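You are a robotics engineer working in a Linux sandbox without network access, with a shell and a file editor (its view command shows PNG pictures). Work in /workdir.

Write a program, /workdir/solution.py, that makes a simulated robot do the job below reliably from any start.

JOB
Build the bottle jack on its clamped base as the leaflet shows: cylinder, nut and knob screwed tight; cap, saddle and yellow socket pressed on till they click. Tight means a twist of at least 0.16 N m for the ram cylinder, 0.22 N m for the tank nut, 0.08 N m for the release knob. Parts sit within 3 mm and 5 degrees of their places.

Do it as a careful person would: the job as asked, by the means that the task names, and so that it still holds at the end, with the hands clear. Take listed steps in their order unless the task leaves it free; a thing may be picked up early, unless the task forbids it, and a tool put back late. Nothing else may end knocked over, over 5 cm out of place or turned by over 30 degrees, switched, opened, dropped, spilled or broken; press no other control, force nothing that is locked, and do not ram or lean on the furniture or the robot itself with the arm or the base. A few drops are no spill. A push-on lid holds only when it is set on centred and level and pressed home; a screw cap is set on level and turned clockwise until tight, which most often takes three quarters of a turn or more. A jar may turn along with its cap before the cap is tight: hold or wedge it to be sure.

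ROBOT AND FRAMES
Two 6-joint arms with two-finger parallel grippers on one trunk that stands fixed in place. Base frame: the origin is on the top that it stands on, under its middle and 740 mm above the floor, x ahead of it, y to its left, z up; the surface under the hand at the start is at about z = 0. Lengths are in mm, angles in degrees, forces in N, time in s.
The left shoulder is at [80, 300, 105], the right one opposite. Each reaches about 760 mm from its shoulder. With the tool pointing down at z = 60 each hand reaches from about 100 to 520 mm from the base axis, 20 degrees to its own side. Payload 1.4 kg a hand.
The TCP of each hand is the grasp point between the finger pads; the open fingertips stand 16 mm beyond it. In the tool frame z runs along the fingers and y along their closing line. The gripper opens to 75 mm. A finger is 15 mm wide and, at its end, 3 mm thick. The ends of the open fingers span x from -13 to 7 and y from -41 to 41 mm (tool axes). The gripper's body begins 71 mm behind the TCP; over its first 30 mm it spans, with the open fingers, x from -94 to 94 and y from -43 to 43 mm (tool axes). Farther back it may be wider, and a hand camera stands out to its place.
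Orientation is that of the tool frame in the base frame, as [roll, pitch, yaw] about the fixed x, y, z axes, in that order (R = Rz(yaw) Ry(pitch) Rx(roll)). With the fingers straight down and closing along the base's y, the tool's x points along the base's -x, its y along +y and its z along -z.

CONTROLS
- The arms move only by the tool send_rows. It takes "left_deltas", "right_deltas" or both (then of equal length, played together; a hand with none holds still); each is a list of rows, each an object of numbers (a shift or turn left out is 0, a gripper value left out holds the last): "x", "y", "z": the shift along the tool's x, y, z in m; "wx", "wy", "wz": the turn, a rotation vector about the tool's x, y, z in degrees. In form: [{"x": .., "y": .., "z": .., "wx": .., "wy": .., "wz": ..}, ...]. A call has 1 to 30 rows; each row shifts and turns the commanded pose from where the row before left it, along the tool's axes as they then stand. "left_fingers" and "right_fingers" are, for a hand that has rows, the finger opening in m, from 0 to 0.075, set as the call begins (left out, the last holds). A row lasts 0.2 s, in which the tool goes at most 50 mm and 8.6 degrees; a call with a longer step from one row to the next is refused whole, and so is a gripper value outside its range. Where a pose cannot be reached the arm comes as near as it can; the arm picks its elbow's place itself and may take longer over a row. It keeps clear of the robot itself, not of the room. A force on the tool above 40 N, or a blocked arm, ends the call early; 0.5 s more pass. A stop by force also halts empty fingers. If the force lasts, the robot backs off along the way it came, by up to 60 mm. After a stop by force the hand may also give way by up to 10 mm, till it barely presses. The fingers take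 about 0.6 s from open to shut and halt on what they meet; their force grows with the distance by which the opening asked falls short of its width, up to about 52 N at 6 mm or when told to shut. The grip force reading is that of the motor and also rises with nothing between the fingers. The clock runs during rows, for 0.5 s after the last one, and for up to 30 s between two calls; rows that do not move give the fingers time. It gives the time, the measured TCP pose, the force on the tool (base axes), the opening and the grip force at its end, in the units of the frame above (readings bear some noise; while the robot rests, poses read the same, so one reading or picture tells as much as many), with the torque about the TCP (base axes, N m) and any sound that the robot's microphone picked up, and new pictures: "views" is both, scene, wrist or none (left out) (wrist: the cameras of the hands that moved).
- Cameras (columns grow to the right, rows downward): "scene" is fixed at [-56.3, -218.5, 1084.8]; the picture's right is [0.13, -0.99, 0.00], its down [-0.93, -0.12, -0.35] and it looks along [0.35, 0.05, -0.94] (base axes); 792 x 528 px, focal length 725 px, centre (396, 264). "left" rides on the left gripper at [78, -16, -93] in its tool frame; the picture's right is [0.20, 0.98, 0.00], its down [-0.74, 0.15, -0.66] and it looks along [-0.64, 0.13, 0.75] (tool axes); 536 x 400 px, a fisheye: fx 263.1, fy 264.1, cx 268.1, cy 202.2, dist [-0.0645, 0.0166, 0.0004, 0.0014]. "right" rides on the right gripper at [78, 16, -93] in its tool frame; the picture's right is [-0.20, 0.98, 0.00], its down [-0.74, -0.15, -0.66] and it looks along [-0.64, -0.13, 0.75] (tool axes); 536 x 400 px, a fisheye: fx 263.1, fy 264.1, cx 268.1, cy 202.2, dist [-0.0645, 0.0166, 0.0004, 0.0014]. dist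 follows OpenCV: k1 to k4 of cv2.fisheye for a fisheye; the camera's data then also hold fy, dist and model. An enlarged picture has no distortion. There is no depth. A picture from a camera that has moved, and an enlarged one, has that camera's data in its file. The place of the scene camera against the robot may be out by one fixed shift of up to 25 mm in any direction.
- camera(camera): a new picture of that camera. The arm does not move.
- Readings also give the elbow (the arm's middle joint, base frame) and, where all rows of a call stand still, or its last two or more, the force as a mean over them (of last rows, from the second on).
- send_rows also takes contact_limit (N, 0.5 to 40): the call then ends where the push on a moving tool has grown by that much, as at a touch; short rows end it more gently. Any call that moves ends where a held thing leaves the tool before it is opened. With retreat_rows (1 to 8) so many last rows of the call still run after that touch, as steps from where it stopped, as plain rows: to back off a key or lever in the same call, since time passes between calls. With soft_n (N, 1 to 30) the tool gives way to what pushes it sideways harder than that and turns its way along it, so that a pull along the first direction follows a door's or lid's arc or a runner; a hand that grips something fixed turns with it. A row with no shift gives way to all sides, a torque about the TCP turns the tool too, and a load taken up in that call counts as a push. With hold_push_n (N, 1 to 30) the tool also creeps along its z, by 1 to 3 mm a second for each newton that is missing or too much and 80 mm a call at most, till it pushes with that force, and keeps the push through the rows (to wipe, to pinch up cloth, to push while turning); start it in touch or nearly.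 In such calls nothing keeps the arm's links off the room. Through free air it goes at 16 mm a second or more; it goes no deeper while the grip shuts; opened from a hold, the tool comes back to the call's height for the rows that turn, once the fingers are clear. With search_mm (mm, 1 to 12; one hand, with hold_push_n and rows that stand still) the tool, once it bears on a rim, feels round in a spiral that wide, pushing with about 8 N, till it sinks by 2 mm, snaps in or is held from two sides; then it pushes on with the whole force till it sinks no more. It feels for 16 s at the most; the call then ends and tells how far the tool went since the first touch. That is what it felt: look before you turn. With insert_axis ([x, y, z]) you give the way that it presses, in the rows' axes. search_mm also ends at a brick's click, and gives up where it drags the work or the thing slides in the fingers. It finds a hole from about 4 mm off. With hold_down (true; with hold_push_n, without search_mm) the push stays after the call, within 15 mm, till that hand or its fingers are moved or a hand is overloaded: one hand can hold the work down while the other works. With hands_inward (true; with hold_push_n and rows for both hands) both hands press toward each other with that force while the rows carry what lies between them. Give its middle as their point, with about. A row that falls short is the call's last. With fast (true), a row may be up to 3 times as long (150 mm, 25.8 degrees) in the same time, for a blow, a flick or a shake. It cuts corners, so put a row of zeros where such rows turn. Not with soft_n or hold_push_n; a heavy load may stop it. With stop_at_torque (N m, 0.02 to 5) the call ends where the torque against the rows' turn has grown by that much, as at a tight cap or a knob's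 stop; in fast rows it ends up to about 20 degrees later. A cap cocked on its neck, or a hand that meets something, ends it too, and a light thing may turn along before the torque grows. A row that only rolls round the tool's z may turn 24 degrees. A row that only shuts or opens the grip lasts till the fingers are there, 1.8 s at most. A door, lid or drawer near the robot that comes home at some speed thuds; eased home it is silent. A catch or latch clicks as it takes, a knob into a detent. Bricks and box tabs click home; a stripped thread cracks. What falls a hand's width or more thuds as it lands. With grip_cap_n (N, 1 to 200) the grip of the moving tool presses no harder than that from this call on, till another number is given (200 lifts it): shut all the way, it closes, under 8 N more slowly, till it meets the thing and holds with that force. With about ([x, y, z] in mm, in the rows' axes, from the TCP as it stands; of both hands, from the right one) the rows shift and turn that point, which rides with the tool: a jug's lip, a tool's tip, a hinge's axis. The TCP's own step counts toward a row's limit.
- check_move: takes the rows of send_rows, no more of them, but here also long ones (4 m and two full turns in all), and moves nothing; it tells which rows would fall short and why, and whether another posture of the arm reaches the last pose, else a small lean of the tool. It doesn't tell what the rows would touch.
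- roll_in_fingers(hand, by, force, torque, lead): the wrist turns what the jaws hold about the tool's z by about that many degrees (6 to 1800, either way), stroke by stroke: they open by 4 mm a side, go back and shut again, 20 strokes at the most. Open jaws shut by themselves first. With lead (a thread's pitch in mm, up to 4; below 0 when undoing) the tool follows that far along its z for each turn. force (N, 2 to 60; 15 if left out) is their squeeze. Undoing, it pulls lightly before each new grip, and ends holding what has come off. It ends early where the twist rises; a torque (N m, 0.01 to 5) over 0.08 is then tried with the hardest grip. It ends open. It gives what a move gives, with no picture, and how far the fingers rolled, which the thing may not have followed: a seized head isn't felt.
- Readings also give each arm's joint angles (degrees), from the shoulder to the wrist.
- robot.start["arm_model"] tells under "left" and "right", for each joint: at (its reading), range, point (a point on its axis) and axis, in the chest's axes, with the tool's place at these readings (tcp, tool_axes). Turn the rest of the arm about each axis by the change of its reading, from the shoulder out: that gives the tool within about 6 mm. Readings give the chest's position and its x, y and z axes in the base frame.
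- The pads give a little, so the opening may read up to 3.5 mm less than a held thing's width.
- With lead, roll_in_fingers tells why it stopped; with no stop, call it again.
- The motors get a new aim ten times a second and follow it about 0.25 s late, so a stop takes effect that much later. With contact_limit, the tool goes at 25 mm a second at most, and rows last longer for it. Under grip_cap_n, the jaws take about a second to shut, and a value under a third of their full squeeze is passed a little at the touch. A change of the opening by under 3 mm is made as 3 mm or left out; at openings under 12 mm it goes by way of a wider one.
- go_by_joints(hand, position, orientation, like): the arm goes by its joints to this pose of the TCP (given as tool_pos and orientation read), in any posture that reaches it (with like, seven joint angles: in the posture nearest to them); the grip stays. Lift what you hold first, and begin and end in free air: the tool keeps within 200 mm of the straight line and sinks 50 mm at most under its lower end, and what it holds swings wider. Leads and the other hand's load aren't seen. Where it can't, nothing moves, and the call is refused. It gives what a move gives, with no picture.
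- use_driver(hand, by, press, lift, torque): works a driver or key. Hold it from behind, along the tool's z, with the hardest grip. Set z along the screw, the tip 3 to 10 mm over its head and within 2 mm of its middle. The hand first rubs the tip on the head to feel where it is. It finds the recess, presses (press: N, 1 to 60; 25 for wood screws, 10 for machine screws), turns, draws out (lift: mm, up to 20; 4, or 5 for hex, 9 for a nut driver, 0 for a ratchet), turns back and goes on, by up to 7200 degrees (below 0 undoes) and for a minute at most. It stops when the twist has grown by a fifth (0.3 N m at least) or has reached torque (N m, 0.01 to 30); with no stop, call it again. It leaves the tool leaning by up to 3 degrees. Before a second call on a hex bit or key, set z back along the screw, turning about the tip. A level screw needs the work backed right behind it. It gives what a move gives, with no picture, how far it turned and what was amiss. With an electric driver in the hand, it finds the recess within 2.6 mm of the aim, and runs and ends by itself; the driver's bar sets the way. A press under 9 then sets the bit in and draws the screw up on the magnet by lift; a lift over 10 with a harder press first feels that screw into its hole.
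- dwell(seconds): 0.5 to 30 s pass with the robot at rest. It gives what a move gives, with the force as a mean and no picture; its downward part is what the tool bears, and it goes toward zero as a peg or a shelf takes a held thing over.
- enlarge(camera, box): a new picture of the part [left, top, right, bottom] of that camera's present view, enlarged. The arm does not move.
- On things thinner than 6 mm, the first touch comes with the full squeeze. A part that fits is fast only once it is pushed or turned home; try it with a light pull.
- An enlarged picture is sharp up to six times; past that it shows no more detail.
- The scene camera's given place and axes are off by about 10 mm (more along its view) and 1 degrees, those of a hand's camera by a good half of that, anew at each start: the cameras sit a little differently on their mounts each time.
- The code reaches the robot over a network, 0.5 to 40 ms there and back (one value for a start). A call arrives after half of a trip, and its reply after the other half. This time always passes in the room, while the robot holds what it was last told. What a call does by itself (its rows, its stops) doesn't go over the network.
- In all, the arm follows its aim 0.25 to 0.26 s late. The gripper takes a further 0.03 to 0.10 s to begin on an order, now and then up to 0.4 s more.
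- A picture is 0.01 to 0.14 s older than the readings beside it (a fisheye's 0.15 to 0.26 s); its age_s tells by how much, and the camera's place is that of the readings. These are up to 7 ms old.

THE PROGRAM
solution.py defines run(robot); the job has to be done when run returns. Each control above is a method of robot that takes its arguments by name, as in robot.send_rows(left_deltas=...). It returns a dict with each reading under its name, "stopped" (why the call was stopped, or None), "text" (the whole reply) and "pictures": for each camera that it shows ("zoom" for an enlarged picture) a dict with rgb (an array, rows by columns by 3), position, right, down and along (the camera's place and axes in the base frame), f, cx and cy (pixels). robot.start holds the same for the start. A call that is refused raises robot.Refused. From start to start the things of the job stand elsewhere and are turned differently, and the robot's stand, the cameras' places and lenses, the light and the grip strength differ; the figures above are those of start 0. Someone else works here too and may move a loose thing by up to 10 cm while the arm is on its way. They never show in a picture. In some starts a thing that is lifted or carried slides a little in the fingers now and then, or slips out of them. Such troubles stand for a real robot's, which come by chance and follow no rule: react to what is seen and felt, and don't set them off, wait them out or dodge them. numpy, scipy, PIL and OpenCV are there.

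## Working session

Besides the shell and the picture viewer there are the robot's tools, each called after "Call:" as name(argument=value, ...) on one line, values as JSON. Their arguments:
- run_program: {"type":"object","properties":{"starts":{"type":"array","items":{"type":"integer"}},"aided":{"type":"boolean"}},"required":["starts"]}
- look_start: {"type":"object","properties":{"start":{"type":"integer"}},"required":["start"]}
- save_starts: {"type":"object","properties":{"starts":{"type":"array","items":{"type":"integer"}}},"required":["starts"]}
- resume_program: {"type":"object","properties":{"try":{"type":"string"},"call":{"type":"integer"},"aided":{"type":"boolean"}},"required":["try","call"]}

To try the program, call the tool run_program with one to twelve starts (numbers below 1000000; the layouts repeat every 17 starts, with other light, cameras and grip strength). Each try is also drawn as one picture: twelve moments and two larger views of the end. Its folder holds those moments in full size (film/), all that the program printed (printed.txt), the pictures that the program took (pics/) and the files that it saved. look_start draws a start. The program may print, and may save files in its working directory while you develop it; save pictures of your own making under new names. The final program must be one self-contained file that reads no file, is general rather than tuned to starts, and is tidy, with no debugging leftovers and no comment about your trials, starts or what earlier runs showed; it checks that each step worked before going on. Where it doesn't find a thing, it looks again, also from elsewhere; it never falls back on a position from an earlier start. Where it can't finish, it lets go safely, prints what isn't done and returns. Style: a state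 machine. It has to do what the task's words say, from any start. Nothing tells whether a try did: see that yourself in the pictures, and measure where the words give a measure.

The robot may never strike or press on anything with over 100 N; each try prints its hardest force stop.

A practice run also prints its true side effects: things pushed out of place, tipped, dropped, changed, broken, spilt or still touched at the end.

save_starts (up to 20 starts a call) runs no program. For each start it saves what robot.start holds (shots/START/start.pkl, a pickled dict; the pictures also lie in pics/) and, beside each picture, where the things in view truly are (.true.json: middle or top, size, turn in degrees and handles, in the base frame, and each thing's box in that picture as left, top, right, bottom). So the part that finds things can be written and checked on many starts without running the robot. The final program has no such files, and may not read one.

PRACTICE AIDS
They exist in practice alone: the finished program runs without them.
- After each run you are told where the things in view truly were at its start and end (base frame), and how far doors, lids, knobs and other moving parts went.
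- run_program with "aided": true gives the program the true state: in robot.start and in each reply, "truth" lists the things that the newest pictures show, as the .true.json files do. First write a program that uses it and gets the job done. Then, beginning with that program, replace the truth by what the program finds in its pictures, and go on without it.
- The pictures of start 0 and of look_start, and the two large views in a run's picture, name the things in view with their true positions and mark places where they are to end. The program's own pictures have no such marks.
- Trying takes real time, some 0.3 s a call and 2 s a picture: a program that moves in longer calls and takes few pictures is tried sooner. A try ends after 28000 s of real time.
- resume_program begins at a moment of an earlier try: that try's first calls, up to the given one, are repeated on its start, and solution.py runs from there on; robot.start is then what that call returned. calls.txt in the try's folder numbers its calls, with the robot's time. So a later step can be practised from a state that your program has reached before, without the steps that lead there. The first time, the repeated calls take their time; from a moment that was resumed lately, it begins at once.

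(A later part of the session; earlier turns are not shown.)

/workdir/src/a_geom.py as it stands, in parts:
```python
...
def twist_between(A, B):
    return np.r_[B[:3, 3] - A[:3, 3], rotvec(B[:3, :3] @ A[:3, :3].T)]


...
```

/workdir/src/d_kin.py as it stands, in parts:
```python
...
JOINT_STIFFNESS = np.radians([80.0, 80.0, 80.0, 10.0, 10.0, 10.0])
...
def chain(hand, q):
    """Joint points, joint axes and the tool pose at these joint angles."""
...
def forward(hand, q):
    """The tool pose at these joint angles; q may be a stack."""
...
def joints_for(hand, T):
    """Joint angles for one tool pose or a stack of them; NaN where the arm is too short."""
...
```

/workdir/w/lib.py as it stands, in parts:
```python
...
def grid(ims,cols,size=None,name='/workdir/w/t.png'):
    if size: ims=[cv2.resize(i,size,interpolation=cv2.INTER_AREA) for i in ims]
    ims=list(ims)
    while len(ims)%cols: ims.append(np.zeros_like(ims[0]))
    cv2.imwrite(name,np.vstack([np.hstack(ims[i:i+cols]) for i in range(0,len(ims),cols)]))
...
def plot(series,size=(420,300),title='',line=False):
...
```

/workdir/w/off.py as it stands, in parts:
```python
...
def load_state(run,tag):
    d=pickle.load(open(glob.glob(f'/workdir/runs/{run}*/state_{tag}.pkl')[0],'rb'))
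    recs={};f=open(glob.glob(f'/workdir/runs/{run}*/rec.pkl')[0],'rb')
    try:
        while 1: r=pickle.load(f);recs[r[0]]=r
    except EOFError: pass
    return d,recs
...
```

```bash
cd /workdir; cat src/d_kin.py src/f_rig.py w/dev.py w/off.py w/sum w/lg
```

```text
# ---------------------------------------------------------------------------
# Arm kinematics. Joint angles are zero with the upper arm upright, the forearm
# ahead and the fingers down; both arms turn about the same axes.
# ---------------------------------------------------------------------------

ARM_FOOT = {"left": np.array([60.0, 300.0, 0.0]), "right": np.array([60.0, -300.0, 0.0])}
JOINT_POINTS = np.array([(0, 0, 64.1), (20, 0, 105), (20, 0, 369), (265, 0, 429), (265, 0, 355), (265, 0, 319.75)])
JOINT_AXES = np.array([EZ, EY, EY, EY, EX, EZ])
TOOL_AT_ZERO = pose((221, 0, 188.75), np.diag([-1.0, 1.0, -1.0]))
WRIST_IN_TOOL = np.array([-44.0, 0.0, -166.25])
JOINT_LOW = np.array([-148.0, -88.0, -88.0, -178.0, -88.0, -118.0])
JOINT_HIGH = np.array([148.0, 118.0, 85.0, -2.0, 88.0, 118.0])
JOINT_STIFFNESS = np.radians([80.0, 80.0, 80.0, 10.0, 10.0, 10.0])
GRAVITY = 9.81


def chain(hand, q):
    """Joint points, joint axes and the tool pose at these joint angles."""
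    T, points, axes = pose(ARM_FOOT[hand]), [], []
    for point, axis, angle in zip(JOINT_POINTS, JOINT_AXES, q):
        points.append(apply(T, point))
        axes.append(T[:3, :3] @ axis)
        R = rot(axis * angle)
        T = T @ pose(point - R @ point, R)
    return np.array(points), np.array(axes), T @ TOOL_AT_ZERO


def forward(hand, q):
    """The tool pose at these joint angles; q may be a stack."""
    q, T = np.radians(q), pose(ARM_FOOT[hand])
    for k, (point, axis) in enumerate(zip(JOINT_POINTS, JOINT_AXES)):
        angle, K = q[..., k, None, None], np.zeros((4, 4))
        K[:3, :3], K[:3, 3] = skew(axis), -skew(axis) @ point
        T = T @ (np.eye(4) + np.sin(angle) * K + (1 - np.cos(angle)) * (K @ K))
    return T @ TOOL_AT_ZERO


def joints_for(hand, T):
    """Joint angles for one tool pose or a stack of them; NaN where the arm is too short."""
    R = T[..., :3, :3]
    w = T[..., :3, 3] + R @ WRIST_IN_TOOL - ARM_FOOT[hand]
    yaw = np.arctan2(w[..., 1], w[..., 0])
    c, s = np.cos(yaw)[..., None], np.sin(yaw)[..., None]
    M = R * [-1, 1, -1]
    ahead, aside = c * M[..., 0, :] + s * M[..., 1, :], c * M[..., 1, :] - s * M[..., 0, :]
    pitch = np.arctan2(ahead[..., 2], M[..., 2, 2])
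    r = np.hypot(w[..., 0], w[..., 1]) + 74 * np.sin(pitch) - 20
    z = w[..., 2] + 74 * np.cos(pitch) - 105
    upper, fore, span = 264.0, math.hypot(245, 60), np.hypot(r, z)
    with np.errstate(invalid="ignore"):
        bend = np.arccos((span ** 2 - upper ** 2 - fore ** 2) / (2 * upper * fore))
    shoulder = np.arctan2(r, z) - np.arctan2(fore * np.sin(bend), upper + fore * np.cos(bend))
    elbow = bend - math.atan2(245, 60)
    return np.degrees(np.stack([yaw, shoulder, elbow, pitch - shoulder - elbow,
                                -np.arcsin(np.clip(aside[..., 2], -1, 1)),
                                np.arctan2(aside[..., 0], aside[..., 1])], -1))


def joint_margin(q):
    """Degrees left to the nearest joint limit or to the stretched elbow; below zero if out of reach."""
    margin = np.minimum(np.minimum(q - JOINT_LOW, JOINT_HIGH - q).min(-1), q[..., 2] + 58)
    return np.nan_to_num(margin, nan=-90.0)


def joint_leads(hand, q, force):
    """Degrees by which the aim must lead each soft joint for the tool to exert a force."""
    points, axes, tool = chain(hand, q)
    return np.cross(axes, tool[:3, 3] - points) @ force / 1000 / JOINT_STIFFNESS


def reading_pose(reply, hand):
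    R = Rotation.from_euler("xyz", reply[hand + "_orientation"], degrees=True).as_matrix()
    return pose(reply[hand + "_tool_pos"], R)


def rows_along(poses):
    """Rows for send_rows that lead from the first of these poses through the others."""
    rows = []
    for A, B in zip(poses, poses[1:]):
        step = inv(A) @ B
        values = np.r_[step[:3, 3] / 1000, rotvec(step)]
        rows.append({k: round(float(v), 6) for k, v in zip(("x", "y", "z", "wx", "wy", "wz"), values)})
    return rows


# ---------------------------------------------------------------------------
# Self-calibration: where the hands and cameras truly are, given the readings
# ---------------------------------------------------------------------------

LINK_MASSES = ((1, 1.47, 0.5), (2, 0.98, 0.5), (3, 0.47, 0.7), (4, 0.40, 0.8))
HAND_MASS = 0.7
FIRST_JOINT_PLAY = 0.11
JOINT_SCATTER = np.array([0.06, 0.035, 0.035, 0.05, 0.05, 0.05])


def gravity_torques(points, axes, tool, load):
    weights = [(k, mass, points[k] + (points[k + 1] - points[k]) * share) for k, mass, share in LINK_MASSES]
    weights += [(5, HAND_MASS, apply(tool, (-40, 0, -85))), (5, load, tool[:3, 3])]
    torques = np.zeros(6)
    for k, mass, place in weights:
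        arm = place - points[:k + 1]
        torques[:k + 1] += 9.81e-3 * mass * (arm[:, 0] * axes[:k + 1, 1] - arm[:, 1] * axes[:k + 1, 0])
    return torques


def turn_columns(points, axes, at):
    """The twist at a point for one degree about each of these axes."""
    return np.vstack([np.radians(np.cross(axes, at - points)).T, axes.T])


def twist_columns(R, origin, at):
    """The twist at a point for a unit twist along the axes R through an origin."""
    return np.hstack([np.vstack([R, np.zeros((3, 3))]), turn_columns(origin, R.T, at)])


def both(R):
    return np.kron(np.eye(2), R[:3, :3])


class Stance:
    """What is known of an arm at one moment, as read."""

    def __init__(self, hand, q, play=0.0, load=0.0):
        self.hand, self.q, self.play = hand, q, play
        self.torques = gravity_torques(*chain(hand, q), load)


class Rig:
    """Least-squares estimate of the jack's place and of the errors of arms and cameras.

    Each arm has joint offsets, a foot twist, joint flex and a camera twist, six numbers each.
    """

    FIRST = {"scene": 3, "left": 9, "right": 33}

    def __init__(self, mounts):
        self.mounts = mounts
        arm_mean = np.r_[0, 0.4, 0.4, 0, 0, 0, 0, 0, -1.5, 0, -1.0, 0, 0, 0.036, 0.03, 0.25, 0.8, 2.0, np.zeros(6)]
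        arm_sigma = np.r_[1.5, 0.7, 0.8, 2.5, 1.2, 3.5, 1, 1.2, 1.5, 0.3, 0.5, 0.1,
                          0.01, 0.008, 0.025, 0.08, 0.15, 0.6, 5, 5, 5, 0.5, 0.5, 0.5]
        self.mean = np.r_[350, 0, -90, np.zeros(6), arm_mean, arm_mean]
        self.sigma = np.r_[1000, 1000, 200, 18, 18, 18, 1, 1, 1, arm_sigma, arm_sigma]
        self.x, self.cov, self.sightings = self.mean.copy(), np.diag(self.sigma ** 2), []

    def errors(self, hand):
        return self.x[self.FIRST[hand]:][:24].reshape(4, 6)

    def jack(self):
        return pose((self.x[0], self.x[1], 0), rot(EZ * self.x[2]))

    def foot(self, hand):
        return twisted(pose(ARM_FOOT[hand]), self.errors(hand)[1]) @ pose(-ARM_FOOT[hand])

    def mount(self, hand):
        return twisted(self.mounts[hand], self.errors(hand)[3])

    def scene(self):
        return twisted(self.mounts["scene"], self.x[3:9])

    def true_joints(self, stance):
        offsets, _, flex, _ = self.errors(stance.hand)
        return stance.q + offsets + flex * stance.torques + np.r_[stance.play, np.zeros(5)]

    def tool(self, stance):
        return self.foot(stance.hand) @ forward(stance.hand, self.true_joints(stance))

    def camera(self, stance):
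        return self.scene() if stance is None else self.tool(stance) @ self.mount(stance.hand)

    def joints(self, hand, T):
        """Joint readings that bring the tool to about these true poses."""
        return joints_for(hand, inv(self.foot(hand)) @ T) - self.errors(hand)[0]

    def reading_for(self, hand, T, play, load):
        """The pose that the arm reads when its tool truly is at T."""
        wanted = joints_for(hand, inv(self.foot(hand)) @ T)
        q = wanted - self.errors(hand)[0]
        return forward(hand, q + wanted - self.true_joints(Stance(hand, q, play, load)))

    def camera_columns(self, stance, at):
        """How the estimate moves a point that rides with a camera, and that point's scatter."""
        J = np.zeros((6, len(self.x)))
        if stance is None:
            J[:, 3:9] = twist_columns(np.eye(3), self.scene()[:3, 3], at)
            return J, spreads(0.1, 0.1, 0.1, 0.02, 0.02, 0.02)
        points, axes, tool = chain(stance.hand, self.true_joints(stance))
        foot = self.foot(stance.hand)
        joints = turn_columns(apply(foot, points), axes @ foot[:3, :3].T, at)
        tool = foot @ tool
        J[:, self.FIRST[stance.hand]:][:, :24] = np.hstack([
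            joints, twist_columns(np.eye(3), ARM_FOOT[stance.hand], at), joints * stance.torques,
            twist_columns(tool[:3, :3], (tool @ self.mount(stance.hand))[:3, 3], at)])
        return J, (joints * JOINT_SCATTER ** 2) @ joints.T + spreads(0.12, 0.12, 0.12, 0.03, 0.03, 0.03)

    def expect_jack(self, stance):
        """The jack in a camera's frame, its dependence on the estimate, and its scatter."""
        jack, to_camera = self.jack(), inv(self.camera(stance))
        J, scatter = self.camera_columns(stance, jack[:3, 3])
        J[[0, 1, 5], [0, 1, 2]] = -1
        return to_camera @ jack, -both(to_camera) @ J, both(to_camera) @ scatter @ both(to_camera).T

    def expect_fingers(self, stance):
        """The tool in its own camera's frame, likewise."""
        mount, J = self.mount(stance.hand), np.zeros((6, len(self.x)))
        J[:, self.FIRST[stance.hand] + 18:][:, :6] = -both(inv(mount)) @ twist_columns(np.eye(3), mount[:3, 3], np.zeros(3))
        return inv(mount), J, spreads(0.1, 0.1, 0.3, 0.3, 0.3, 0.1)

    def expect_thing(self, stance, T):
        """A thing at T in a camera's frame, and the doubt that the camera's own place adds."""
        to_camera = inv(self.camera(stance))
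        J, scatter = self.camera_columns(stance, T[:3, 3])
        return to_camera @ T, both(to_camera) @ (J @ self.cov @ J.T + scatter) @ both(to_camera).T

    def prior(self, expect, stance):
        T, J, scatter = expect(stance)
        return T, 2 * (J @ self.cov @ J.T + scatter)

    def learn(self, expect, stance, fit):
        self.sightings.append({"expect": expect, "stance": stance, "fit": (fit.T, fit.info, fit.pull), "x": None})
        for _ in range(5):
            H, g = np.diag(self.sigma ** -2.0), self.mean / self.sigma ** 2
            for s in self.sightings:
                if s["x"] is None or np.abs(s["x"] - self.x).max() > 0.4:
                    (T, J, scatter), (seen, info, pull) = s["expect"](s["stance"]), s["fit"]
                    soften = np.linalg.inv(np.eye(6) + info @ scatter)
                    s.update(x=self.x, H=J.T @ soften @ info @ J,
                             g=J.T @ soften @ (info @ (twist_between(T, seen) + J @ self.x) + pull))
                H, g = H + s["H"], g + s["g"]
            before, self.cov = self.x, np.linalg.inv(H)
            self.x = self.cov @ g
            if np.abs(before - self.x).max() < 0.4:
                break


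import pickle,time,os
LOG=open('log.txt','w');T0=time.time()
np.set_printoptions(precision=2,suppress=True,linewidth=200)
cv2.setNumThreads(1)
NCALL=[0];REC=open('rec.pkl','wb')
def log(*a): print(f'[{NCALL[0]}|{time.time()-T0:.0f}|{time.process_time():.0f}]',*[round(float(x),2) if isinstance(x,(float,np.floating)) else x for x in a],file=LOG,flush=True)
NAMES={'tank seal':'seal','jack ram':'ram','oil tank':'tank','pump plunger':'plunger','overload valve cap':'cap','release knob':'knob','ram cylinder':'cylinder','tank nut':'nut','jack saddle':'saddle','handle socket':'socket','valve stand':'stand','tube rack':'rack','seal rest':'rest','leaflet':'leaflet'}
TRUTH={}
def true_pose(t): return pose((*t['centre'][:2],t['foot_top_z'][0] if not t['tilt'] else 0),rot(EZ*(t['yaw']+30*(t['name']=='tank nut'))))
class Spy:
    def __init__(s,r):
        s.r=r;s.start=r.start;s.Refused=r.Refused;s.note(r.start)
    def note(s,r):
        for t in r.get('truth') or []: TRUTH[NAMES.get(t['name'],t['name'])]=dict(t,call=NCALL[0])
    def __getattr__(s,n):
        def f(**k):
            NCALL[0]+=1
            r=getattr(s.r,n)(**k);s.note(r);return r
        return f
def pack(p,cell):
    return dict(jpg=cv2.imencode('.png',p.rgb)[1],f=p.f,cx=p.centre[0]+.5,cy=p.centre[1]+.5,position=p.told[:3,3],right=p.told[:3,0],down=p.told[:3,1],along=p.told[:3,2],camera=p.camera,
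      stance=None if p.stance is None else (p.stance.hand,p.stance.q,p.stance.play),opening=cell.arms[p.camera].value('gripper_width') if p.stance else 0)

def keep(pic,name,fit):
    os.makedirs('ov',exist_ok=True)
    im=(255*(pic.rgb[:,:,::-1]/255.)**(1/1.4)).astype(np.uint8)
    X,_=fit.samples(fit.T)
    for u in pic.project(X): cv2.circle(im,(int(round(u[0]*16)),int(round(u[1]*16))),14,(255,255,0),-1,cv2.LINE_AA,4)
    cv2.putText(im,f'{NCALL[0]} {name} {fit.score:.2f}',(5,25),0,.9,(255,0,255),2)
    cv2.imwrite(f'ov/{NCALL[0]:04d}_{name}.jpg',im)
def trace(c,control,k):
    h='left' if 'left_deltas' in k or k.get('hand')=='left' else 'right';a=c.arms[h];r=c.reply
    pickle.dump((NCALL[0],h,a.aim,a.reading(),r.get(h+'_mean force') or r[h+'_ft_force'],r[h+'_wrist_torque'],a.load,a.held,r['stopped']),REC);REC.flush()
    T=a.tool() if a.held is None else a.tool()@a.grip
    if 'jack' in c.things: T=inv(c.things['jack'])@T
    o={q:(round(v,3) if isinstance(v,float) else v) for q,v in k.items() if q not in('left_deltas','right_deltas','insert_axis','about')}
    extra=[l for l in r['text'].split('\n') if not l.startswith(('left_','right_','chest','t:','truth','left joints','right joints'))]
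    log('   >',h[0],len(k.get(h+'_deltas',[])),' '.join(f'{q.split("_")[-2 if q.endswith(("_n","_mm")) else -1]}={v}' for q,v in o.items()),r['t'],T[:3,3].round(1),'tilt',np.degrees(T[:2,2]).round(1),'F',np.array(r.get(h+'_mean force') or r[h+'_ft_force']).round(1),'L',a.lead()[:3].round(1),'Tz',r[h+'_wrist_torque'][2],'w',a.value('gripper_width'),a.value('grip_force'),*[e[:130] for e in extra])
def snapshot(c,tag):
    r=c.rig
    pickle.dump(dict(call=NCALL[0],lenses=c.lenses,mounts=r.mounts,x=r.x,mean=r.mean,cov=r.cov,s=[(s['expect'].__name__,None if s['stance'] is None else s['stance'].__dict__,s['fit']) for s in r.sightings],things=c.things,built=c.built,truth=TRUTH,arms={h:(a.play,a.load,a.held,a.grip,a.aim) for h,a in c.arms.items()}),open(f'state_{tag}.pkl','wb'))
    log('SNAPSHOT',tag,NCALL[0])
def restore(robot,path):
    d=pickle.load(open(path,'rb'));robot.start=dict(robot.start,pictures=d['lenses']);c=Cell(robot);r=c.rig
    r.mounts,r.x,r.mean,r.cov=d['mounts'],d['x'],d['mean'],d['cov'];c.things,c.built=d['things'],d['built'];NCALL[0]=d['call'];TRUTH.update(d['truth'])
    for e,st,f in d['s']:
        s=None
        if st: s=Stance(st['hand'],st['q']);s.__dict__.update(st)
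        r.sightings.append(dict(expect=getattr(r,e),stance=s,fit=f,x=None))
    for h,v in d['arms'].items(): a=c.arms[h];a.play,a.load,a.held,a.grip,a.aim=v
    return c
def keep_wide(c,p):
    os.makedirs('ov',exist_ok=True);im=p.rgb[:,:,::-1].copy();cv2.putText(im,f'{NCALL[0]}',(5,25),0,.9,(255,0,255),2);cv2.imwrite(f'ov/{NCALL[0]:04d}_wide.jpg',im);log('wide',p.camera)
from lib import *
import json
def load_state(run,tag):
    d=pickle.load(open(glob.glob(f'/workdir/runs/{run}*/state_{tag}.pkl')[0],'rb'))
    recs={};f=open(glob.glob(f'/workdir/runs/{run}*/rec.pkl')[0],'rb')
    try:
        while 1: r=pickle.load(f);recs[r[0]]=r
    except EOFError: pass
    return d,recs
def make_cell(d,recs,call):
    reply={'pictures':d['lenses'],'text':''}
    last={}
    for h in HANDS:
        r=[v for k,v in recs.items() if k<=call and v[1]==h][-1];last[h]=r
        reply[h+'_tool_pos']=r[3][:3,3];reply[h+'_orientation']=Rotation.from_matrix(r[3][:3,:3]).as_euler('xyz',degrees=True);reply[h+'_gripper_width']=75
    class R: start=reply
    c=Cell(R);r=c.rig;r.mounts,r.x,r.mean,r.cov=d['mounts'],d['x'],d['mean'],d['cov'];c.things,c.built=dict(d['things']),d['built']
    for e,st,f in d['s']:
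        s=None
        if st: s=Stance(st['hand'],st['q']);s.__dict__.update(st)
        r.sightings.append(dict(expect=getattr(r,e),stance=s,fit=f,x=None))
    for h,a in c.arms.items():
        a.aim,a.load,a.held=last[h][2],last[h][6],last[h][7]
    return c
def pics_by_call(run):
    d=glob.glob(f'/workdir/runs/{run}*')[0]
    calls=[int(l.split()[0]) for l in open(d+'/calls.txt') if 'enlarge' in l]
    return dict(zip(calls,sorted(glob.glob(d+'/pics/*_zoom.png'),key=lambda f:int(os.path.basename(f).split('_')[0]))))
def load_pic(f,c=None,hand=None,sharpest=math.inf):
    j=json.load(open(f[:-3]+'json'));j['rgb']=cv2.imread(f)[:,:,::-1];p=Picture(j,sharpest)
    if c:
        p.camera,p.stance=hand,c.stance(hand)
        p.robot=np.vstack([MAST]+[link_spheres(h,a.q)[0,:12] if h==hand else a.body() for h,a in c.arms.items()])
    return p
def why_tight(c,a,T):
    names=list(c.obstacles());T=np.array(T);print('margin',a.margin(T),'unknown',c.unknown_height())
    g0=a.clearance(T,a.spheres(),names);print('self',g0)
    for n in names:
        g=a.clearance(T,a.spheres(),[m for m in names if m!=n])
        if ((g<g0-.01)&(g<30)).any(): print(n,g)
#!/bin/bash
for d in /workdir/runs/$1*; do echo "== $(basename $d) $(tail -1 $d/log.txt | cut -c1-24)"; /workdir/w/lg $(basename $d)/ | sed 's/np.float64//g; s/np.int64//g' | grep -E "${2:-SETBACK|gone|Error|CHECK}" | cut -c1-${3:-150}; done
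#!/bin/bash
# lg run from to
cat $(ls -d /workdir/runs/${1%/}*/log.txt | head -1) | awk -F'[[|]' -v a=${2:-0} -v b=${3:-99999} '{if($0~/^\[[0-9]+\|/)n=$2; if(n+0>=a+0&&n+0<=b+0)print}' | sed -E 's/ (right|left) joints allow.*//; s/^\[([0-9]+)\|[0-9]+\|[0-9]+\]/\1/; s/\[ +/[/g; s/ +\]/]/g' | tr -s ' ' | cut -c1-220
```

```bash
cd /workdir/w; cat lib.py | head -30; cat > a9.py <<'E'
from off import *
def est(h,read,F,Tq):
    q=joints_for(h,read);P,A,T=chain(h,q)
    tau=np.cross(A,T[:3,3]-P)@(-np.array(F))/1000+A@(-np.array(Tq))
    return forward(h,q+tau/JOINT_STIFFNESS),q,tau
for run in ['026_start109','026_start113','026_start110']:
    d,recs=load_state(run,'knob')
    E=[];Q=[];TT=[]
    for k,r in recs.items():
        A,q,tau=est(r[1],r[3],r[4],r[5])
        E.append(np.r_[k,twist_between(r[2],A)]);Q.append(joints_for(r[1],r[2])-q);TT.append(tau)
    E=np.array(E);Q=np.array(Q);TT=np.array(TT)
    print(run,len(E),'median',np.median(E[:,1:],0).round(2),'mad',(1.48*np.median(np.abs(E[:,1:]-np.median(E[:,1:],0)),0)).round(2),'p95',np.percentile(np.abs(E[:,1:]),95,axis=0).round(1))
    dE=np.diff(E[:,1:],axis=0);print('  step mad',(1.48*np.median(np.abs(dE),0)/1.41).round(2))
    if '113' in run:
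        for e in E[(E[:,0]>330)&(E[:,0]<420)]: print(e.round(1))
E
python3 a9.py
```

```text
import glob,pickle,sys,time,os
for _f in sorted(glob.glob('/workdir/src/[a-y]_*.py')): exec(compile(open(_f).read(),_f,'exec'))
np.set_printoptions(precision=2,suppress=True,linewidth=170)
def overlay(pic,items,scale=1,gain=1.0):
    im=(255*(pic.rgb[:,:,::-1]/255.)**(1/gain)).astype(np.uint8)
    im=cv2.resize(im,None,fx=scale,fy=scale,interpolation=cv2.INTER_CUBIC)
    for k,(shape,T) in enumerate(items):
        X,_=shape.visible_edges(inv(T)[:3,3])
        for u in (pic.project(apply(T,X))+0.5)*scale-0.5:
            if np.abs(u).max()<1e4: cv2.circle(im,(int(round(u[0]*16)),int(round(u[1]*16))),12,[(255,255,0),(255,0,255),(0,255,255),(0,255,0)][k%4],-1,cv2.LINE_AA,4)
    return im
def grid(ims,cols,size=None,name='/workdir/w/t.png'):
    if size: ims=[cv2.resize(i,size,interpolation=cv2.INTER_AREA) for i in ims]
    ims=list(ims)
    while len(ims)%cols: ims.append(np.zeros_like(ims[0]))
    cv2.imwrite(name,np.vstack([np.hstack(ims[i:i+cols]) for i in range(0,len(ims),cols)]))
def log(*a): print(*[round(float(x),2) if isinstance(x,(float,np.floating)) else x for x in a])
def keep(*a): pass
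def trace(*a): pass
def plot(series,size=(420,300),title='',line=False):
    im=np.full((size[1],size[0],3),255,np.uint8);A=np.vstack([np.c_[x,y] for x,y in series]);lo,hi=A.min(0),A.max(0)+1e-9
    f=lambda P:((np.array(P,float)-lo)/(hi-lo)*(size[0]-20,-(size[1]-40))+(10,size[1]-15)).astype(int)
    o=f((0,0));cv2.line(im,(int(o[0]),0),(int(o[0]),size[1]),(200,)*3);cv2.line(im,(0,int(o[1])),(size[0],int(o[1])),(200,)*3)
    for k,(x,y) in enumerate(series):
        c=[(200,0,0),(0,0,220),(0,150,0),(150,0,150),(0,150,200),(0,0,0)][k%6];P=f(np.c_[x,y])
        for p in P: cv2.circle(im,tuple(map(int,p)),2,c,-1)
        if line: cv2.polylines(im,[P.astype(np.int32)],False,c)
    cv2.putText(im,f'{title} x {lo[0]:.3g}..{hi[0]:.4g} y {lo[1]:.3g}..{hi[1]:.3g}',(3,14),0,.45,(0,0,0));cv2.rectangle(im,(0,0),size,(0,0,0));return im
def keep_wide(*a): pass
026_start109 718 median [-0.76  0.75 -0.66  0.19  0.18 -0.02] mad [7.79 7.6  4.77 2.02 2.08 0.27] p95 [19.8 19.6 14.4  5.5  5.5  0.8]
  step mad [5.64 5.77 3.76 1.56 1.45 0.24]
026_start113 1340 median [-0.48  0.46 -1.52  0.38  0.33 -0.  ] mad [7.28 6.99 8.89 2.32 2.3  0.31] p95 [18.2 16.7 25.   5.1  5.7  0.8]
  step mad [4.58 4.77 5.05 1.52 1.51 0.27]
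[331.   -1.3  -2.8 -28.2  -0.4   1.3   0.1]
[332.   21.   -8.9 -26.4  -2.1  -4.4  -0.2]
[334.   -5.8  -1.3 -28.3   0.1   2.2  -0.2]
[337.  -19.4 -16.4 -27.2  -4.3   5.6  -0.5]
[338.  -14.7 -12.8 -25.   -3.    4.7  -0.9]
[341.  -21.6 -19.6 -28.   -4.9   6.3  -1. ]
[342.  -13.9  -7.9 -28.7  -2.    4.5  -0.3]
[343.   -6.8  -4.1 -27.3  -0.9   2.9  -0.2]
[344.   -7.   -1.  -27.   -0.2   2.8  -0.3]
[345.   -1.3  -0.7 -25.9  -0.1   1.5   0.1]
[346.   -8.7  -5.4 -25.8  -1.2   3.1  -0.4]
[347.  -11.9  -7.6 -27.3  -1.7   4.   -0.4]
[349.    0.5   1.3 -22.    0.5   0.6  -0.2]
[350.    7.6   9.  -22.    2.1  -0.9   0.4]
[352.    7.7   9.3 -20.    2.4  -1.2   0.2]
[353.    3.2   4.8 -20.4   1.4   0.1   0.1]
[355.   -4.7   0.6 -22.5   0.4   1.6  -0.1]
[356.    2.8   6.9 -21.2   1.6   0.1   0.3]
[358.    5.7   9.1 -20.2   2.6  -0.8   0.4]
[359.  -20.  -13.1 -26.3  -2.8   5.4  -0.5]
[361.  -11.   -7.6 -25.4  -1.5   3.4  -0.1]
[362.  -16.7 -15.7 -26.5  -3.8   4.6  -0.6]
[363.   15.2  13.1 -18.6   3.3  -2.8   0.9]
[365.   -5.1  -4.7 -25.9  -1.3   2.1   0. ]
[366.   16.   18.3 -19.8   5.   -2.7   1.1]
[369.   -9.7  -8.3 -22.2  -1.9   3.4  -0.4]
[370.  -19.5 -17.9 -21.7  -4.2   5.7  -1.1]
[373.  -22.5 -18.5 -24.5  -4.5   6.6  -1.3]
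[374.  -21.7 -20.2 -22.5  -4.8   6.4  -1.2]
[375.  -24.2 -23.3 -23.   -5.6   6.9  -1.2]
[376.  -20.  -16.4 -24.2  -3.9   6.   -1.4]
[377.  -23.8 -19.8 -23.   -4.6   6.8  -1.3]
[378.  -17.7 -14.5 -24.1  -3.4   5.5  -0.9]
[380.   -4.7  -0.4 -21.   -0.5   1.9  -0.1]
[381.    6.    7.5 -17.5   1.5  -0.6   0.4]
[382.    9.8  11.3 -16.    2.7  -1.8   0.9]
[386.    6.9   9.1 -13.9   1.7   0.    0.6]
[388.    3.2  -2.2  -4.7  -1.4   1.2  -0.4]
[389.   -5.7   1.2  -2.2   1.2   1.7  -0.3]
[391.   -1.2   8.4   6.3   2.8   0.1   1. ]
[392.    1.8   1.   -6.9   0.1   1.2  -0.1]
[393.   -3.7  -2.6  -7.9  -0.7   1.6  -0.2]
[395.    5.7  12.1  -1.1   2.8  -0.4  -0.2]
[396.   -5.5  -3.1  -8.5  -0.8   1.7  -0. ]
[398.   -4.4  -5.3  -7.8  -1.2   1.3   0.2]
[399.    6.    9.1  -2.6   2.4  -1.2   0.2]
[400.    7.8  14.6   0.1   3.7  -1.9   0.4]
[401.    4.4   9.9  -3.9   2.2  -0.4  -0. ]
[403.   -9.7 -12.4  -5.9  -3.1   2.4   0.1]
[404.    6.1  10.3   5.1   2.6  -1.6  -0.2]
[406.   -7.9  -5.2  -0.4  -1.4   1.4   0.2]
[409.  -19.1 -16.1  -7.3  -4.    4.9  -0.4]
[410.    5.6   1.8   0.7   0.4  -1.2  -0.3]
[413.  -19.7 -16.7  -8.5  -4.4   5.2  -0.5]
[414.   -5.7  -7.1  -3.6  -1.8   1.6  -0.2]
[415.  -19.3 -13.4  -8.2  -3.5   5.   -0.2]
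[416.  -22.  -14.9 -10.4  -4.    5.7  -0.5]
[417.  -16.4 -10.9  -7.3  -2.9   4.4  -0.1]
[418.  -24.3 -20.5 -10.8  -5.3   6.2  -0.2]
[419.  -27.  -20.8 -13.4  -5.6   7.2  -0.3]
026_start110 714 median [-0.54  0.63 -0.37  0.24  0.19  0.  ] mad [8.29 7.87 4.11 2.06 2.33 0.32] p95 [18.8 22.2 16.4  5.9  5.3  0.8]
  step mad [5.77 6.32 3.29 1.64 1.63 0.27]
```

```bash
cd /workdir; w/lg 026_start116 | grep -n -m12 "out of reach" | cut -c1-260; grep -m3 "out of reach" runs/026_start116*/log.txt | cut -c1-500
```

```text
304:245 > r 4 466.0 [292.9 -193.4 46.3] tilt [-0.2 -0.2] F [-0.8 0.1 0.3] L [0.1 0.9 -13.4] Tz 0.03 w 33.8 0.0 right hand out of reach, approached as far as the arm can: row 1 (row 1: the arm would meet the robot's body; sho
306:247 > r 5 466.8 [292.9 -193.4 46.3] tilt [-0.2 -0.2] F [-1. -1. -0.7] L [0.2 1.4 -29.6] Tz -0.04 w 33.8 0.0 right hand out of reach, approached as far as the arm can: row 1 (row 1: the arm would meet the robot's body; sh
307:248 > r 7 467.6 [292.9 -193.4 46.3] tilt [-0.2 -0.2] F [-1.7 0.1 -0.4] L [0.4 2.4 -54.5] Tz 0.0 w 33.8 0.1 right hand out of reach, approached as far as the arm can: row 1 (row 1: the arm would meet the robot's body; sho
308:249 > r 7 468.3 [292.9 -193.4 46.4] tilt [-0.2 -0.2] F [0.1 0.9 -0.4] L [0.6 3.4 -79.5] Tz -0.04 w 33.8 0.0 right hand out of reach, approached as far as the arm can: row 1 (row 1: the arm would meet the robot's body; sh
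309:250 > r 7 469.0 [292.9 -193.4 46.4] tilt [-0.2 -0.2] F [0. -0.7 -0.2] L [0.9 4.4 -104.5] Tz -0.01 w 33.8 0.1 right hand out of reach, approached as far as the arm can: row 1 (row 1: the arm would meet the robot's body; s
310:251 > r 7 469.7 [292.8 -193.4 46.4] tilt [-0.2 -0.2] F [-0.8 -0.9 0.] L [1.1 5.2 -129.5] Tz -0.02 w 33.8 0.1 right hand out of reach, approached as far as the arm can: row 1 (row 1: the arm would meet the robot's body; s
311:252 > r 7 470.4 [292.8 -193.4 46.4] tilt [-0.2 -0.2] F [0.5 -1.1 0.4] L [1.3 6.1 -154.5] Tz -0.01 w 33.8 0.1 right hand out of reach, approached as far as the arm can: row 1 (row 1: the arm would meet the robot's body; s
312:253 > r 7 471.1 [292.8 -193.4 46.4] tilt [-0.2 -0.2] F [-1.2 0.4 0.2] L [1.5 7. -179.5] Tz -0.01 w 33.8 0.0 right hand out of reach, approached as far as the arm can: row 1 (row 1: the arm would meet the robot's body; sh
333:267 > r 4 498.6 [291.9 -192.6 47.] tilt [-0.2 0.] F [-0.1 0.6 0.8] L [-0.9 -1. -14.8] Tz 0.0 w 33.8 0.1 right hand out of reach, approached as far as the arm can: row 1 (row 1: the arm would meet the robot's body; short 
335:269 > r 5 499.5 [292.5 -192.9 45.7] tilt [-0.2 -0.1] F [-0.6 0.6 1.3] L [-1.3 0.1 -30.2] Tz -0.04 w 33.8 0.1 right hand out of reach, approached as far as the arm can: row 1 (row 1: the arm would meet the robot's body; s
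336:270 > r 7 500.2 [292.5 -192.9 45.7] tilt [-0.2 -0.1] F [0.4 0.5 0.5] L [-1.8 0.5 -54.9] Tz -0.04 w 33.8 0.0 right hand out of reach, approached as far as the arm can: row 1 (row 1: the arm would meet the robot's body; sh
337:271 > r 7 500.9 [292.5 -192.9 45.7] tilt [-0.2 -0.1] F [0.2 -0.4 0.1] L [-2.4 0.9 -79.6] Tz 0.01 w 33.8 0.0 right hand out of reach, approached as far as the arm can: row 1 (row 1: the arm would meet the robot's body; sh
[245|454|29]    > r 4  466.0 [ 292.9 -193.4   46.3] tilt [-0.2 -0.2] F [-0.8  0.1  0.3] L [  0.1   0.9 -13.4] Tz 0.03 w 33.8 0.0 right hand out of reach, approached as far as the arm can: row 1 (row 1: the arm would meet the robot's body; short by 6.0 mm and 
[247|455|29]    > r 5  466.8 [ 292.9 -193.4   46.3] tilt [-0.2 -0.2] F [-1.  -1.  -0.7] L [  0.2   1.4 -29.6] Tz -0.04 w 33.8 0.0 right hand out of reach, approached as far as the arm can: row 1 (row 1: the arm would meet the robot's body; short by 5.0 mm and 
[248|456|29]    > r 7  467.6 [ 292.9 -193.4   46.3] tilt [-0.2 -0.2] F [-1.7  0.1 -0.4] L [  0.4   2.4 -54.5] Tz 0.0 w 33.8 0.1 right hand out of reach, approached as far as the arm can: row 1 (row 1: the arm would meet the robot's body; short by 4.0 mm and 
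```

```bash
cd /workdir/w; cat > a9.py <<'E'
from off import *
def est(h,read,F,Tq):
    q=joints_for(h,read);P,A,T=chain(h,q)
    return np.cross(A,T[:3,3]-P)@(-np.array(F))/1000,A@(-np.array(Tq)),q
ims=[]
for run in ['026_start109','026_start110']:
    d,recs=load_state(run,'knob')
    Q=[];A=[];B=[];L=[];F=[]
    for k,r in recs.items():
        a,b,q=est(r[1],r[3],r[4],r[5])
        Q.append(joints_for(r[1],r[2])-q);A.append(a);B.append(b);L.append(twist_between(r[3],r[2])[:3]);F.append(r[4])
    Q,A,B,L,F=map(np.array,(Q,A,B,L,F))
    for j in range(6):
        X=np.c_[A[:,j],B[:,j]]/JOINT_STIFFNESS[j];co=np.linalg.lstsq(X,Q[:,j],rcond=None)[0]
        print(j,co.round(2),'sd',Q[:,j].std().round(2),'res',(Q[:,j]-X@co).std().round(2),'unit res',(Q[:,j]-X.sum(1)).std().round(2))
        if '109' in run: ims.append(plot([(X.sum(1),Q[:,j])],title=f'J{j+1}'))
grid(ims,3)
E
python3 a9.py
```

```text
0 [0.15 0.46] sd 0.93 res 0.93 unit res 0.93
1 [0.8 0.4] sd 0.92 res 0.81 unit res 0.82
2 [0.57 0.56] sd 1.93 res 1.9 unit res 1.92
3 [-0.02 -0.02] sd 0.9 res 0.9 unit res 2.8
4 [0.03 0.19] sd 0.63 res 0.63 unit res 0.8
5 [0.17 0.74] sd 1.16 res 1.12 unit res 1.16
0 [0.26 0.37] sd 1.4 res 1.4 unit res 1.41
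1 [0.92 1.57] sd 0.91 res 0.74 unit res 0.74
2 [0.42 2.9 ] sd 1.44 res 1.41 unit res 1.48
3 [0.06 0.31] sd 1.02 res 1.01 unit res 2.87
4 [0.26 0.73] sd 1.13 res 1.1 unit res 1.19
5 [0.17 0.9 ] sd 2.19 res 2.17 unit res 2.19
```

View /workdir/w/t.png

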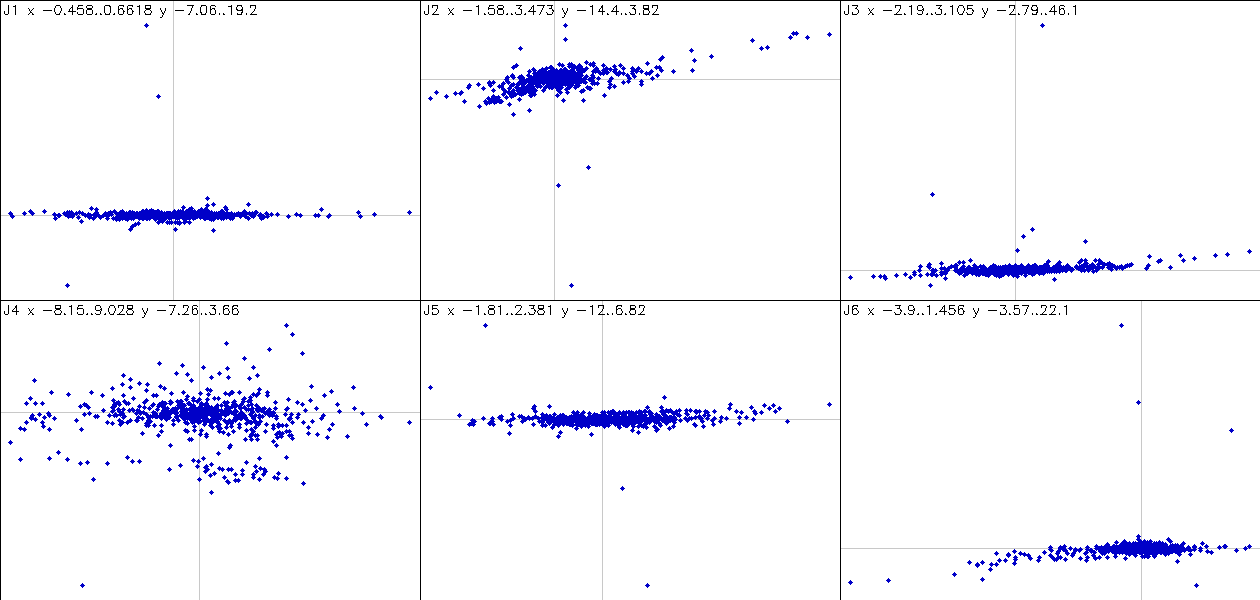

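```bash
cd /workdir; w/lg 026_start113 310 395 | cut -c1-170 | head -110
```

```text
310 jack right 0.72 0.74 [0.41 -0.03 -0.65 0. -0.08 -0.05]
311 sight right cap 0.77 0.78 1.0 [-0.21 0.37 -1.19 0.24 -0.21 0.04]
311 CHECK cap [-0.21 0.37 -0.44 0.24 -0.21 0.04]
311 STATE next_part cap
311 SNAPSHOT seal 311
311 STATE locate seal
313 > r 20 566.2 [309.3 -67.8 82.5] tilt [41.1 -3.7] F [-1.3 -0.4 0.1] L [-0.9 -0.7 1.2] Tz 0.0 w 27.8 0.0
314 examine right seal [311.22 -404.46 -0.38] [(0.47, 0.33, 1.0, 0)]
314 locate seal right [(1.29, [318.0, -398.0, 12.0], 0), (0.69, [311.0, -404.0, 0.0], 0)]
315 > r 17 570.7 [374.3 -101.1 108.3] tilt [2.5 16.1] F [0.9 -0.1 -0.1] L [0.1 -0.8 1.1] Tz -0.02 w 27.8 0.1
316 examine right seal [326.33 -390.87 -0.57] [(0.46, 0.31, 1.0, 0)]
316 locate seal right [(1.32, [320.0, -397.0, 12.0], 0), (0.56, [311.0, -404.0, 0.0], 0), (0.46, [326.0, -391.0, 0.0], 0)]
316 STATE plan seal
316 PLAN seal -2.0 [('right', 0, np.float64(11.0), [381.0, -10.0, 18.0], 0)]
316 STATE take seal
317 > r 3 cap=200 fingers=0.074 573.3 [374.5 -101.3 108.6] tilt [2.5 16.3] F [0.6 0.7 0.4] L [0.3 -0.4 0.5] Tz -0.01 w 73.7 0.0
318 > r 16 577.0 [384.9 -68.7 42.9] tilt [-0. -0.1] F [-3.2 1.1 -0.3] L [1.1 -0.7 0.4] Tz 0.04 w 73.7 0.0
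319 sight right seal 0.93 0.82 1.0 [-0.23 -0.37 0.32 0.06 -0.06 -0.01]
320 > r 4 578.4 [386.3 -66.5 34.3] tilt [0.1 0.3] F [0.5 0.4 1.] L [-1.1 -0. -0.4] Tz 0.0 w 73.7 0.1
321 sight right seal 0.94 0.78 1.0 [-0.18 0.03 -0.39 0.09 0.02 0.]
322 > r 4 579.9 [386.1 -66.7 28.1] tilt [0.1 0.4] F [0.7 -0.4 3.] L [-2. -0.1 -2.9] Tz 0.0 w 73.7 0.1
323 > r 3 581.0 [386.1 -66.8 27.7] tilt [0. 0.6] F [2.6 -0.7 7.2] L [-3.2 0.1 -7.4] Tz 0.02 w 73.7 0.0
324 > r 3 582.1 [385.9 -67.3 27.6] tilt [0.2 1.1] F [2.8 -0.3 9.5] L [-4.1 -0. -11.6] Tz 0.01 w 73.7 0.0
325 > r 3 583.2 [386.1 -67.2 27.5] tilt [-0.2 0.6] F [-0.3 1.4 11.5] L [-5. 0. -15.7] Tz 0.03 w 73.7 0.0
326 > r 3 584.3 [386.2 -67.3 27.4] tilt [-0.2 0.6] F [2.2 0.8 14.7] L [-5.8 0.2 -19.9] Tz -0.04 w 73.7 0.0
327 > r 3 585.5 [386.2 -67.5 27.3] tilt [-0.1 0.9] F [2.2 -0.3 17.1] L [-6.5 0.4 -23.8] Tz -0.02 w 73.7 0.0
328 > r 3 586.6 [386.5 -67.5 27.2] tilt [-0.1 0.6] F [0.2 0.6 18.9] L [-7.2 0.6 -27.7] Tz -0.03 w 73.7 0.1
329 > r 3 cap=14 fingers=0.0 589.3 [386.6 -67.6 27.2] tilt [-0.2 0.3] F [0.4 0.6 19.4] L [-7.1 0.6 -27.8] Tz 0.0 w 57.1 12.0
330 sight right seal 0.9 0.6 0.94 [-0.29 -0.36 -0.76 0.05 0.16 0.01]
331 > r 3 590.5 [386.4 -68.4 11.2] tilt [0.2 0.1] F [0.4 0.6 19.3] L [-0.1 0. 0.2] Tz -0.01 w 57.1 12.5
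332 > r 6 592.2 [386.2 -68.8 12.2] tilt [0.3 0.3] F [-3.3 1.2 3.9] L [0.4 -0.2 20.] Tz 0.03 w 57.1 12.6
333 held seal 0.91 0.64 0.94 [-0.13 -0.08 -0.17 -0. -0.09 0.]
333 STATE carry seal
334 > r 27 598.4 [-2.8 1.5 23.6] tilt [1.7 -0.3] F [0.6 1. 5.6] L [-0.1 -4.2 13.2] Tz -0.03 w 57.1 12.4
335 held seal 0.88 0.02 0.92 [-0.07 -0.19 1.52 -6.13 0.95 -0.24]
336 jack right 0.68 0.5 [0.19 -0.94 0.9 -0.03 0.09 0.12]
337 > r 4 600.0 [-2.6 1. 26.5] tilt [-0.4 -0.1] F [2.4 2.9 3.6] L [-2.2 -4.4 16.6] Tz -0.03 w 57.1 12.6
338 > r 3 601.1 [0.3 -0.3 23.8] tilt [-0.5 0.7] F [2.3 2.6 0.2] L [-2. -4.3 23.6] Tz 0.03 w 57.1 12.5
339 held seal 0.89 -0.04 0.78 [0.02 -0.01 0.1 -0.74 0.05 -0.01]
340 jack right 0.62 0.55 [0.81 -0.39 0.3 -0.04 0.14 0.13]
341 > r 3 602.4 [0.1 -0.1 22.1] tilt [-0.1 0.1] F [3.5 3.6 1.1] L [-2.5 -4.3 24.1] Tz -0.01 w 57.1 12.2
341 entered [0.03 0.5 4.55] [0.07 -0.63 17.58]
342 > r 3 603.5 [-0.2 -0.1 22.] tilt [0. 0.1] F [2.2 1.8 2.] L [-1.9 -3.8 22.2] Tz -0.01 w 57.1 12.6
343 > r 3 604.6 [-0.3 -0. 21.9] tilt [0. 0.1] F [1. 1.2 2.4] L [-1.6 -3.1 20.3] Tz 0.01 w 57.1 12.2
344 > r 3 605.8 [-0.3 0.2 22.1] tilt [0. -0.] F [0.9 0.6 3.1] L [-1.1 -3. 18.2] Tz 0.05 w 57.1 12.1
345 > r 3 606.9 [-0.3 0.2 22.] tilt [0. -0.] F [0.1 0.5 3.7] L [-1.2 -2.1 16.3] Tz 0.0 w 57.1 11.9
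346 > r 3 608.0 [-0.4 0.3 21.9] tilt [0. -0.] F [1.3 0.9 4.1] L [-0.7 -1.9 14.4] Tz 0.05 w 57.1 12.3
347 > r 3 609.1 [-0.4 0.3 21.9] tilt [0. -0.] F [1.6 1.4 5.5] L [-0.5 -1.6 12.4] Tz 0.03 w 57.1 13.0
348 held seal 0.85 -0.04 0.68 [0.01 -0.11 0.12 -0.06 0.05 -0.]
348 stalled [-0.35 0.88 4.41] 1.39
349 > r 30 615.8 [-0.9 -0.7 21.7] tilt [0.8 -0.2] F [-0.5 -0.2 11.1] L [-2.5 -0.9 -5.9] Tz 0.09 w 57.1 12.6
350 > r 4 617.1 [-0.6 -0.2 21.9] tilt [0.9 -0.3] F [-1.8 -1.4 9.2] L [-0.2 -0.4 0.4] Tz 0.03 w 57.1 11.9
351 held seal 0.83 -0.04 0.69 [0.02 -0.01 0.01 -0.09 -0.06 -0.01]
351 stalled [-0.62 0.46 4.35] 1.4
352 > r 28 623.3 [-1.1 -0.8 21.7] tilt [1.2 -0.1] F [-1.6 -1.5 10.8] L [-1.8 -1.7 -6.] Tz 0.08 w 57.1 12.5
353 > r 4 624.6 [-0.7 -0.3 21.9] tilt [1.2 -0.1] F [-0.9 -0.8 8.2] L [-0.1 -0.5 0.5] Tz 0.02 w 57.1 12.1
354 held seal 0.84 -0.04 0.67 [-0.01 -0. 0. -0.03 -0.01 -0.]
354 stalled [-0.78 0.33 4.28] 1.4
355 > r 28 630.9 [-0.7 -0.5 21.8] tilt [1.3 -0.2] F [0.3 -0.3 11.2] L [-1.8 -1.6 -6.] Tz 0.04 w 57.1 12.8
356 > r 4 632.2 [-0.5 -0.1 21.9] tilt [1.1 -0.1] F [-1. -1.3 8.5] L [0.2 -0.9 0.5] Tz 0.04 w 57.1 12.1
357 held seal 0.84 -0.04 0.67 [-0.01 0. 0. -0.03 -0.01 -0.]
357 stalled [-0.59 0.49 4.36] 1.4
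358 > r 28 638.4 [-0.3 0. 21.9] tilt [1.2 -0.4] F [-1.3 -1.4 10.8] L [-2.6 -0.8 -6.] Tz 0.03 w 57.1 12.6
359 > r 4 639.7 [-0.5 -0. 22.] tilt [1.2 -0.3] F [2.5 1.7 9.7] L [-0.5 -0.2 0.5] Tz 0.0 w 57.1 12.1
360 held seal 0.85 -0.04 0.68 [0. 0.01 -0. -0.03 -0.01 -0.]
360 stalled [-0.57 0.61 4.44] 1.4
360 SETBACK carry the seal does not go onto its seat
360 STATE recover seal
361 > r 0 seconds=1 641.3 [-0.5 -0. 22.] tilt [1.1 -0.3] F [1.2 0.9 9.5] L [-0.5 -0.2 0.5] Tz -0.01 w 57.1 12.1
362 > r 3 642.5 [-0.7 -0.3 22.4] tilt [1.7 -0.8] F [1.6 2. 10.] L [0.3 0.2 0.2] Tz 0.03 w 57.1 12.7
363 > r 5 644.0 [-1. -0.1 21.9] tilt [0.9 0.6] F [-2.3 -1.8 1.9] L [-0.1 0.1 16.9] Tz -0.02 w 57.1 12.0
364 held seal 0.8 -0.04 0.67 [-0.02 -0.03 0.08 0. 0.02 0.]
364 STATE carry seal
365 > r 5 645.7 [2.7 -3.1 28.4] tilt [0.4 1.8] F [-0. 0.8 -0.5] L [2.6 -0.2 26.6] Tz -0.02 w 57.1 12.5
366 > r 6 647.4 [3.7 -2.3 25.8] tilt [-6.7 2.2] F [-3.6 -3. 3.2] L [3.7 1.4 12.3] Tz 0.04 w 57.1 12.7
367 held seal 0.91 0.07 0.94 [-0. 0.34 1.64 6.48 -1.15 -0.13]
368 jack right 0.66 0.52 [-0.06 -0.65 0.77 -0.01 0.03 0.13]
369 > r 4 649.0 [2. -1.9 28.] tilt [-0.6 0.9] F [0.7 0.9 2.9] L [4.5 2.8 14.6] Tz -0.03 w 57.1 11.9
370 > r 3 650.1 [-0.4 0.4 23.8] tilt [-0.1 0.4] F [2.3 2.3 0.2] L [4.2 2.3 21.8] Tz -0.01 w 57.1 12.5
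371 held seal 0.89 0.01 0.81 [0. 0.05 -0.04 0.45 -0.24 -0.]
372 jack right 0.66 0.51 [0.06 0.04 0.32 -0.13 0.03 0.04]
372 entered [-0.32 0.49 5.94] [-0.18 -0.05 17.81]
373 > r 3 651.4 [-0.9 0.6 22.4] tilt [0.4 -0.1] F [2.7 2.4 1.4] L [3.2 1.4 21.2] Tz 0.01 w 57.1 12.3
374 > r 3 652.5 [-0.8 0.5 22.2] tilt [0.6 -0.2] F [2.8 2.8 1.4] L [2.7 1.3 19.5] Tz -0.01 w 57.1 12.0
375 > r 3 653.6 [-1. 0.4 22.2] tilt [0.8 -0.5] F [3.5 3.4 2.6] L [2.3 0.9 17.6] Tz -0.04 w 57.1 12.6
376 > r 3 654.7 [-1. 0.4 22.2] tilt [0.8 -0.6] F [2.9 2.6 3.5] L [1.9 0.7 15.6] Tz 0.02 w 57.1 12.1
377 > r 3 655.9 [-1.1 0.3 22.3] tilt [1.1 -0.9] F [3.6 3.1 3.9] L [1.7 0.6 13.7] Tz -0.01 w 57.1 11.9
378 > r 3 657.0 [-1.1 0.3 22.3] tilt [1.1 -1.] F [2.6 2.4 4.8] L [1.3 0.5 11.7] Tz -0.03 w 57.1 12.1
379 held seal 0.8 -0.03 0.79 [0.02 -0.04 0.02 -0.02 -0.05 -0.]
379 stalled [-0.9 0.36 4.48] 3.24
379 STATE fasten seal
380 > r 4 658.4 [-1.3 0.2 21.9] tilt [1.4 -1.3] F [0.6 0.2 7.6] L [-0.2 0.3 0.5] Tz -0.01 w 57.1 12.2
381 > r 3 cap=200 fingers=0.068 659.7 [-3.2 3.6 22.9] tilt [1.8 -2.] F [-0.4 -0.4 6.7] L [-3.6 -1.3 -0.2] Tz -0.01 w 67.9 0.1
382 > r 6 661.5 [-0.8 -3.1 40.1] tilt [-1.5 -0.6] F [-2. -2. -1.] L [3.3 1.5 19.9] Tz -0.02 w 67.9 0.0
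382 STATE check seal
383 jack right 0.68 0.56 [0.4 1.42 0.21 -0.07 0.08 -0.02]
384 sight right seal 0.78 -0.01 0.62 [0.18 0.23 -0.06 0.13 -0.08 0.01]
384 CHECK seal [0.18 0.23 -0.06 0.13 -0.08 0.01]
384 STATE next_part seal
384 SNAPSHOT cylinder 384
384 STATE locate cylinder
386 > r 15 665.5 [73.4 -168.6 156.9] tilt [-10.6 -1.9] F [-1.4 -1.2 -0.7] L [0.9 -0.7 15.2] Tz -0.04 w 67.9 0.1
387 examine right cylinder [218.79 -61.79 -0.39] [(0.71, 0.47, 1.0, 0), (0.19, 0.42, 1.0, 90), (0.28, 0.25, 1.0, 90), (0.19, 0.39, 1.0, 90), (0.24, 0.27, 0.96, 90)]
387 locate cylinder right [(0.99, [219.0, -62.0, 0.0], 0), (0.42, [230.0, 20.0, 16.0], 90), (0.41, [211.0, 37.0, 16.0], 90), (0.39, [203.0, -89.0, 16.0], 90)]
388 > r 25 672.1 [462.7 -203.6 329.1] tilt [33.3 23.9] F [0.2 0.1 -1.1] L [-3.4 -0.6 8.3] Tz 0.04 w 67.9 0.0
389 > l 20 676.7 [-43.6 -138.1 141.7] tilt [43.4 -10.7] F [1.9 0.4 1.2] L [-1.9 0.4 -1.8] Tz 0.02 w 74.8 0.0
390 examine left cylinder [217.68 -61.62 0.18] [(0.77, 0.84, 1.0, 0), (0.27, 0.61, 1.0, 90), (0.27, 0.58, 1.0, 90)]
390 locate cylinder left [(1.13, [218.0, -62.0, 0.0], 0), (0.38, [221.0, -40.0, 16.0], 90), (0.36, [213.0, -155.0, 17.0], 90), (0.35, [230.0, 20.0, 16.0], 90)]
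390 STATE plan cylinder
390 PLAN cylinder -0.85 [('right', 20, np.float64(85.0), [381.0, -10.0, 18.0], np.int64(105))]
```

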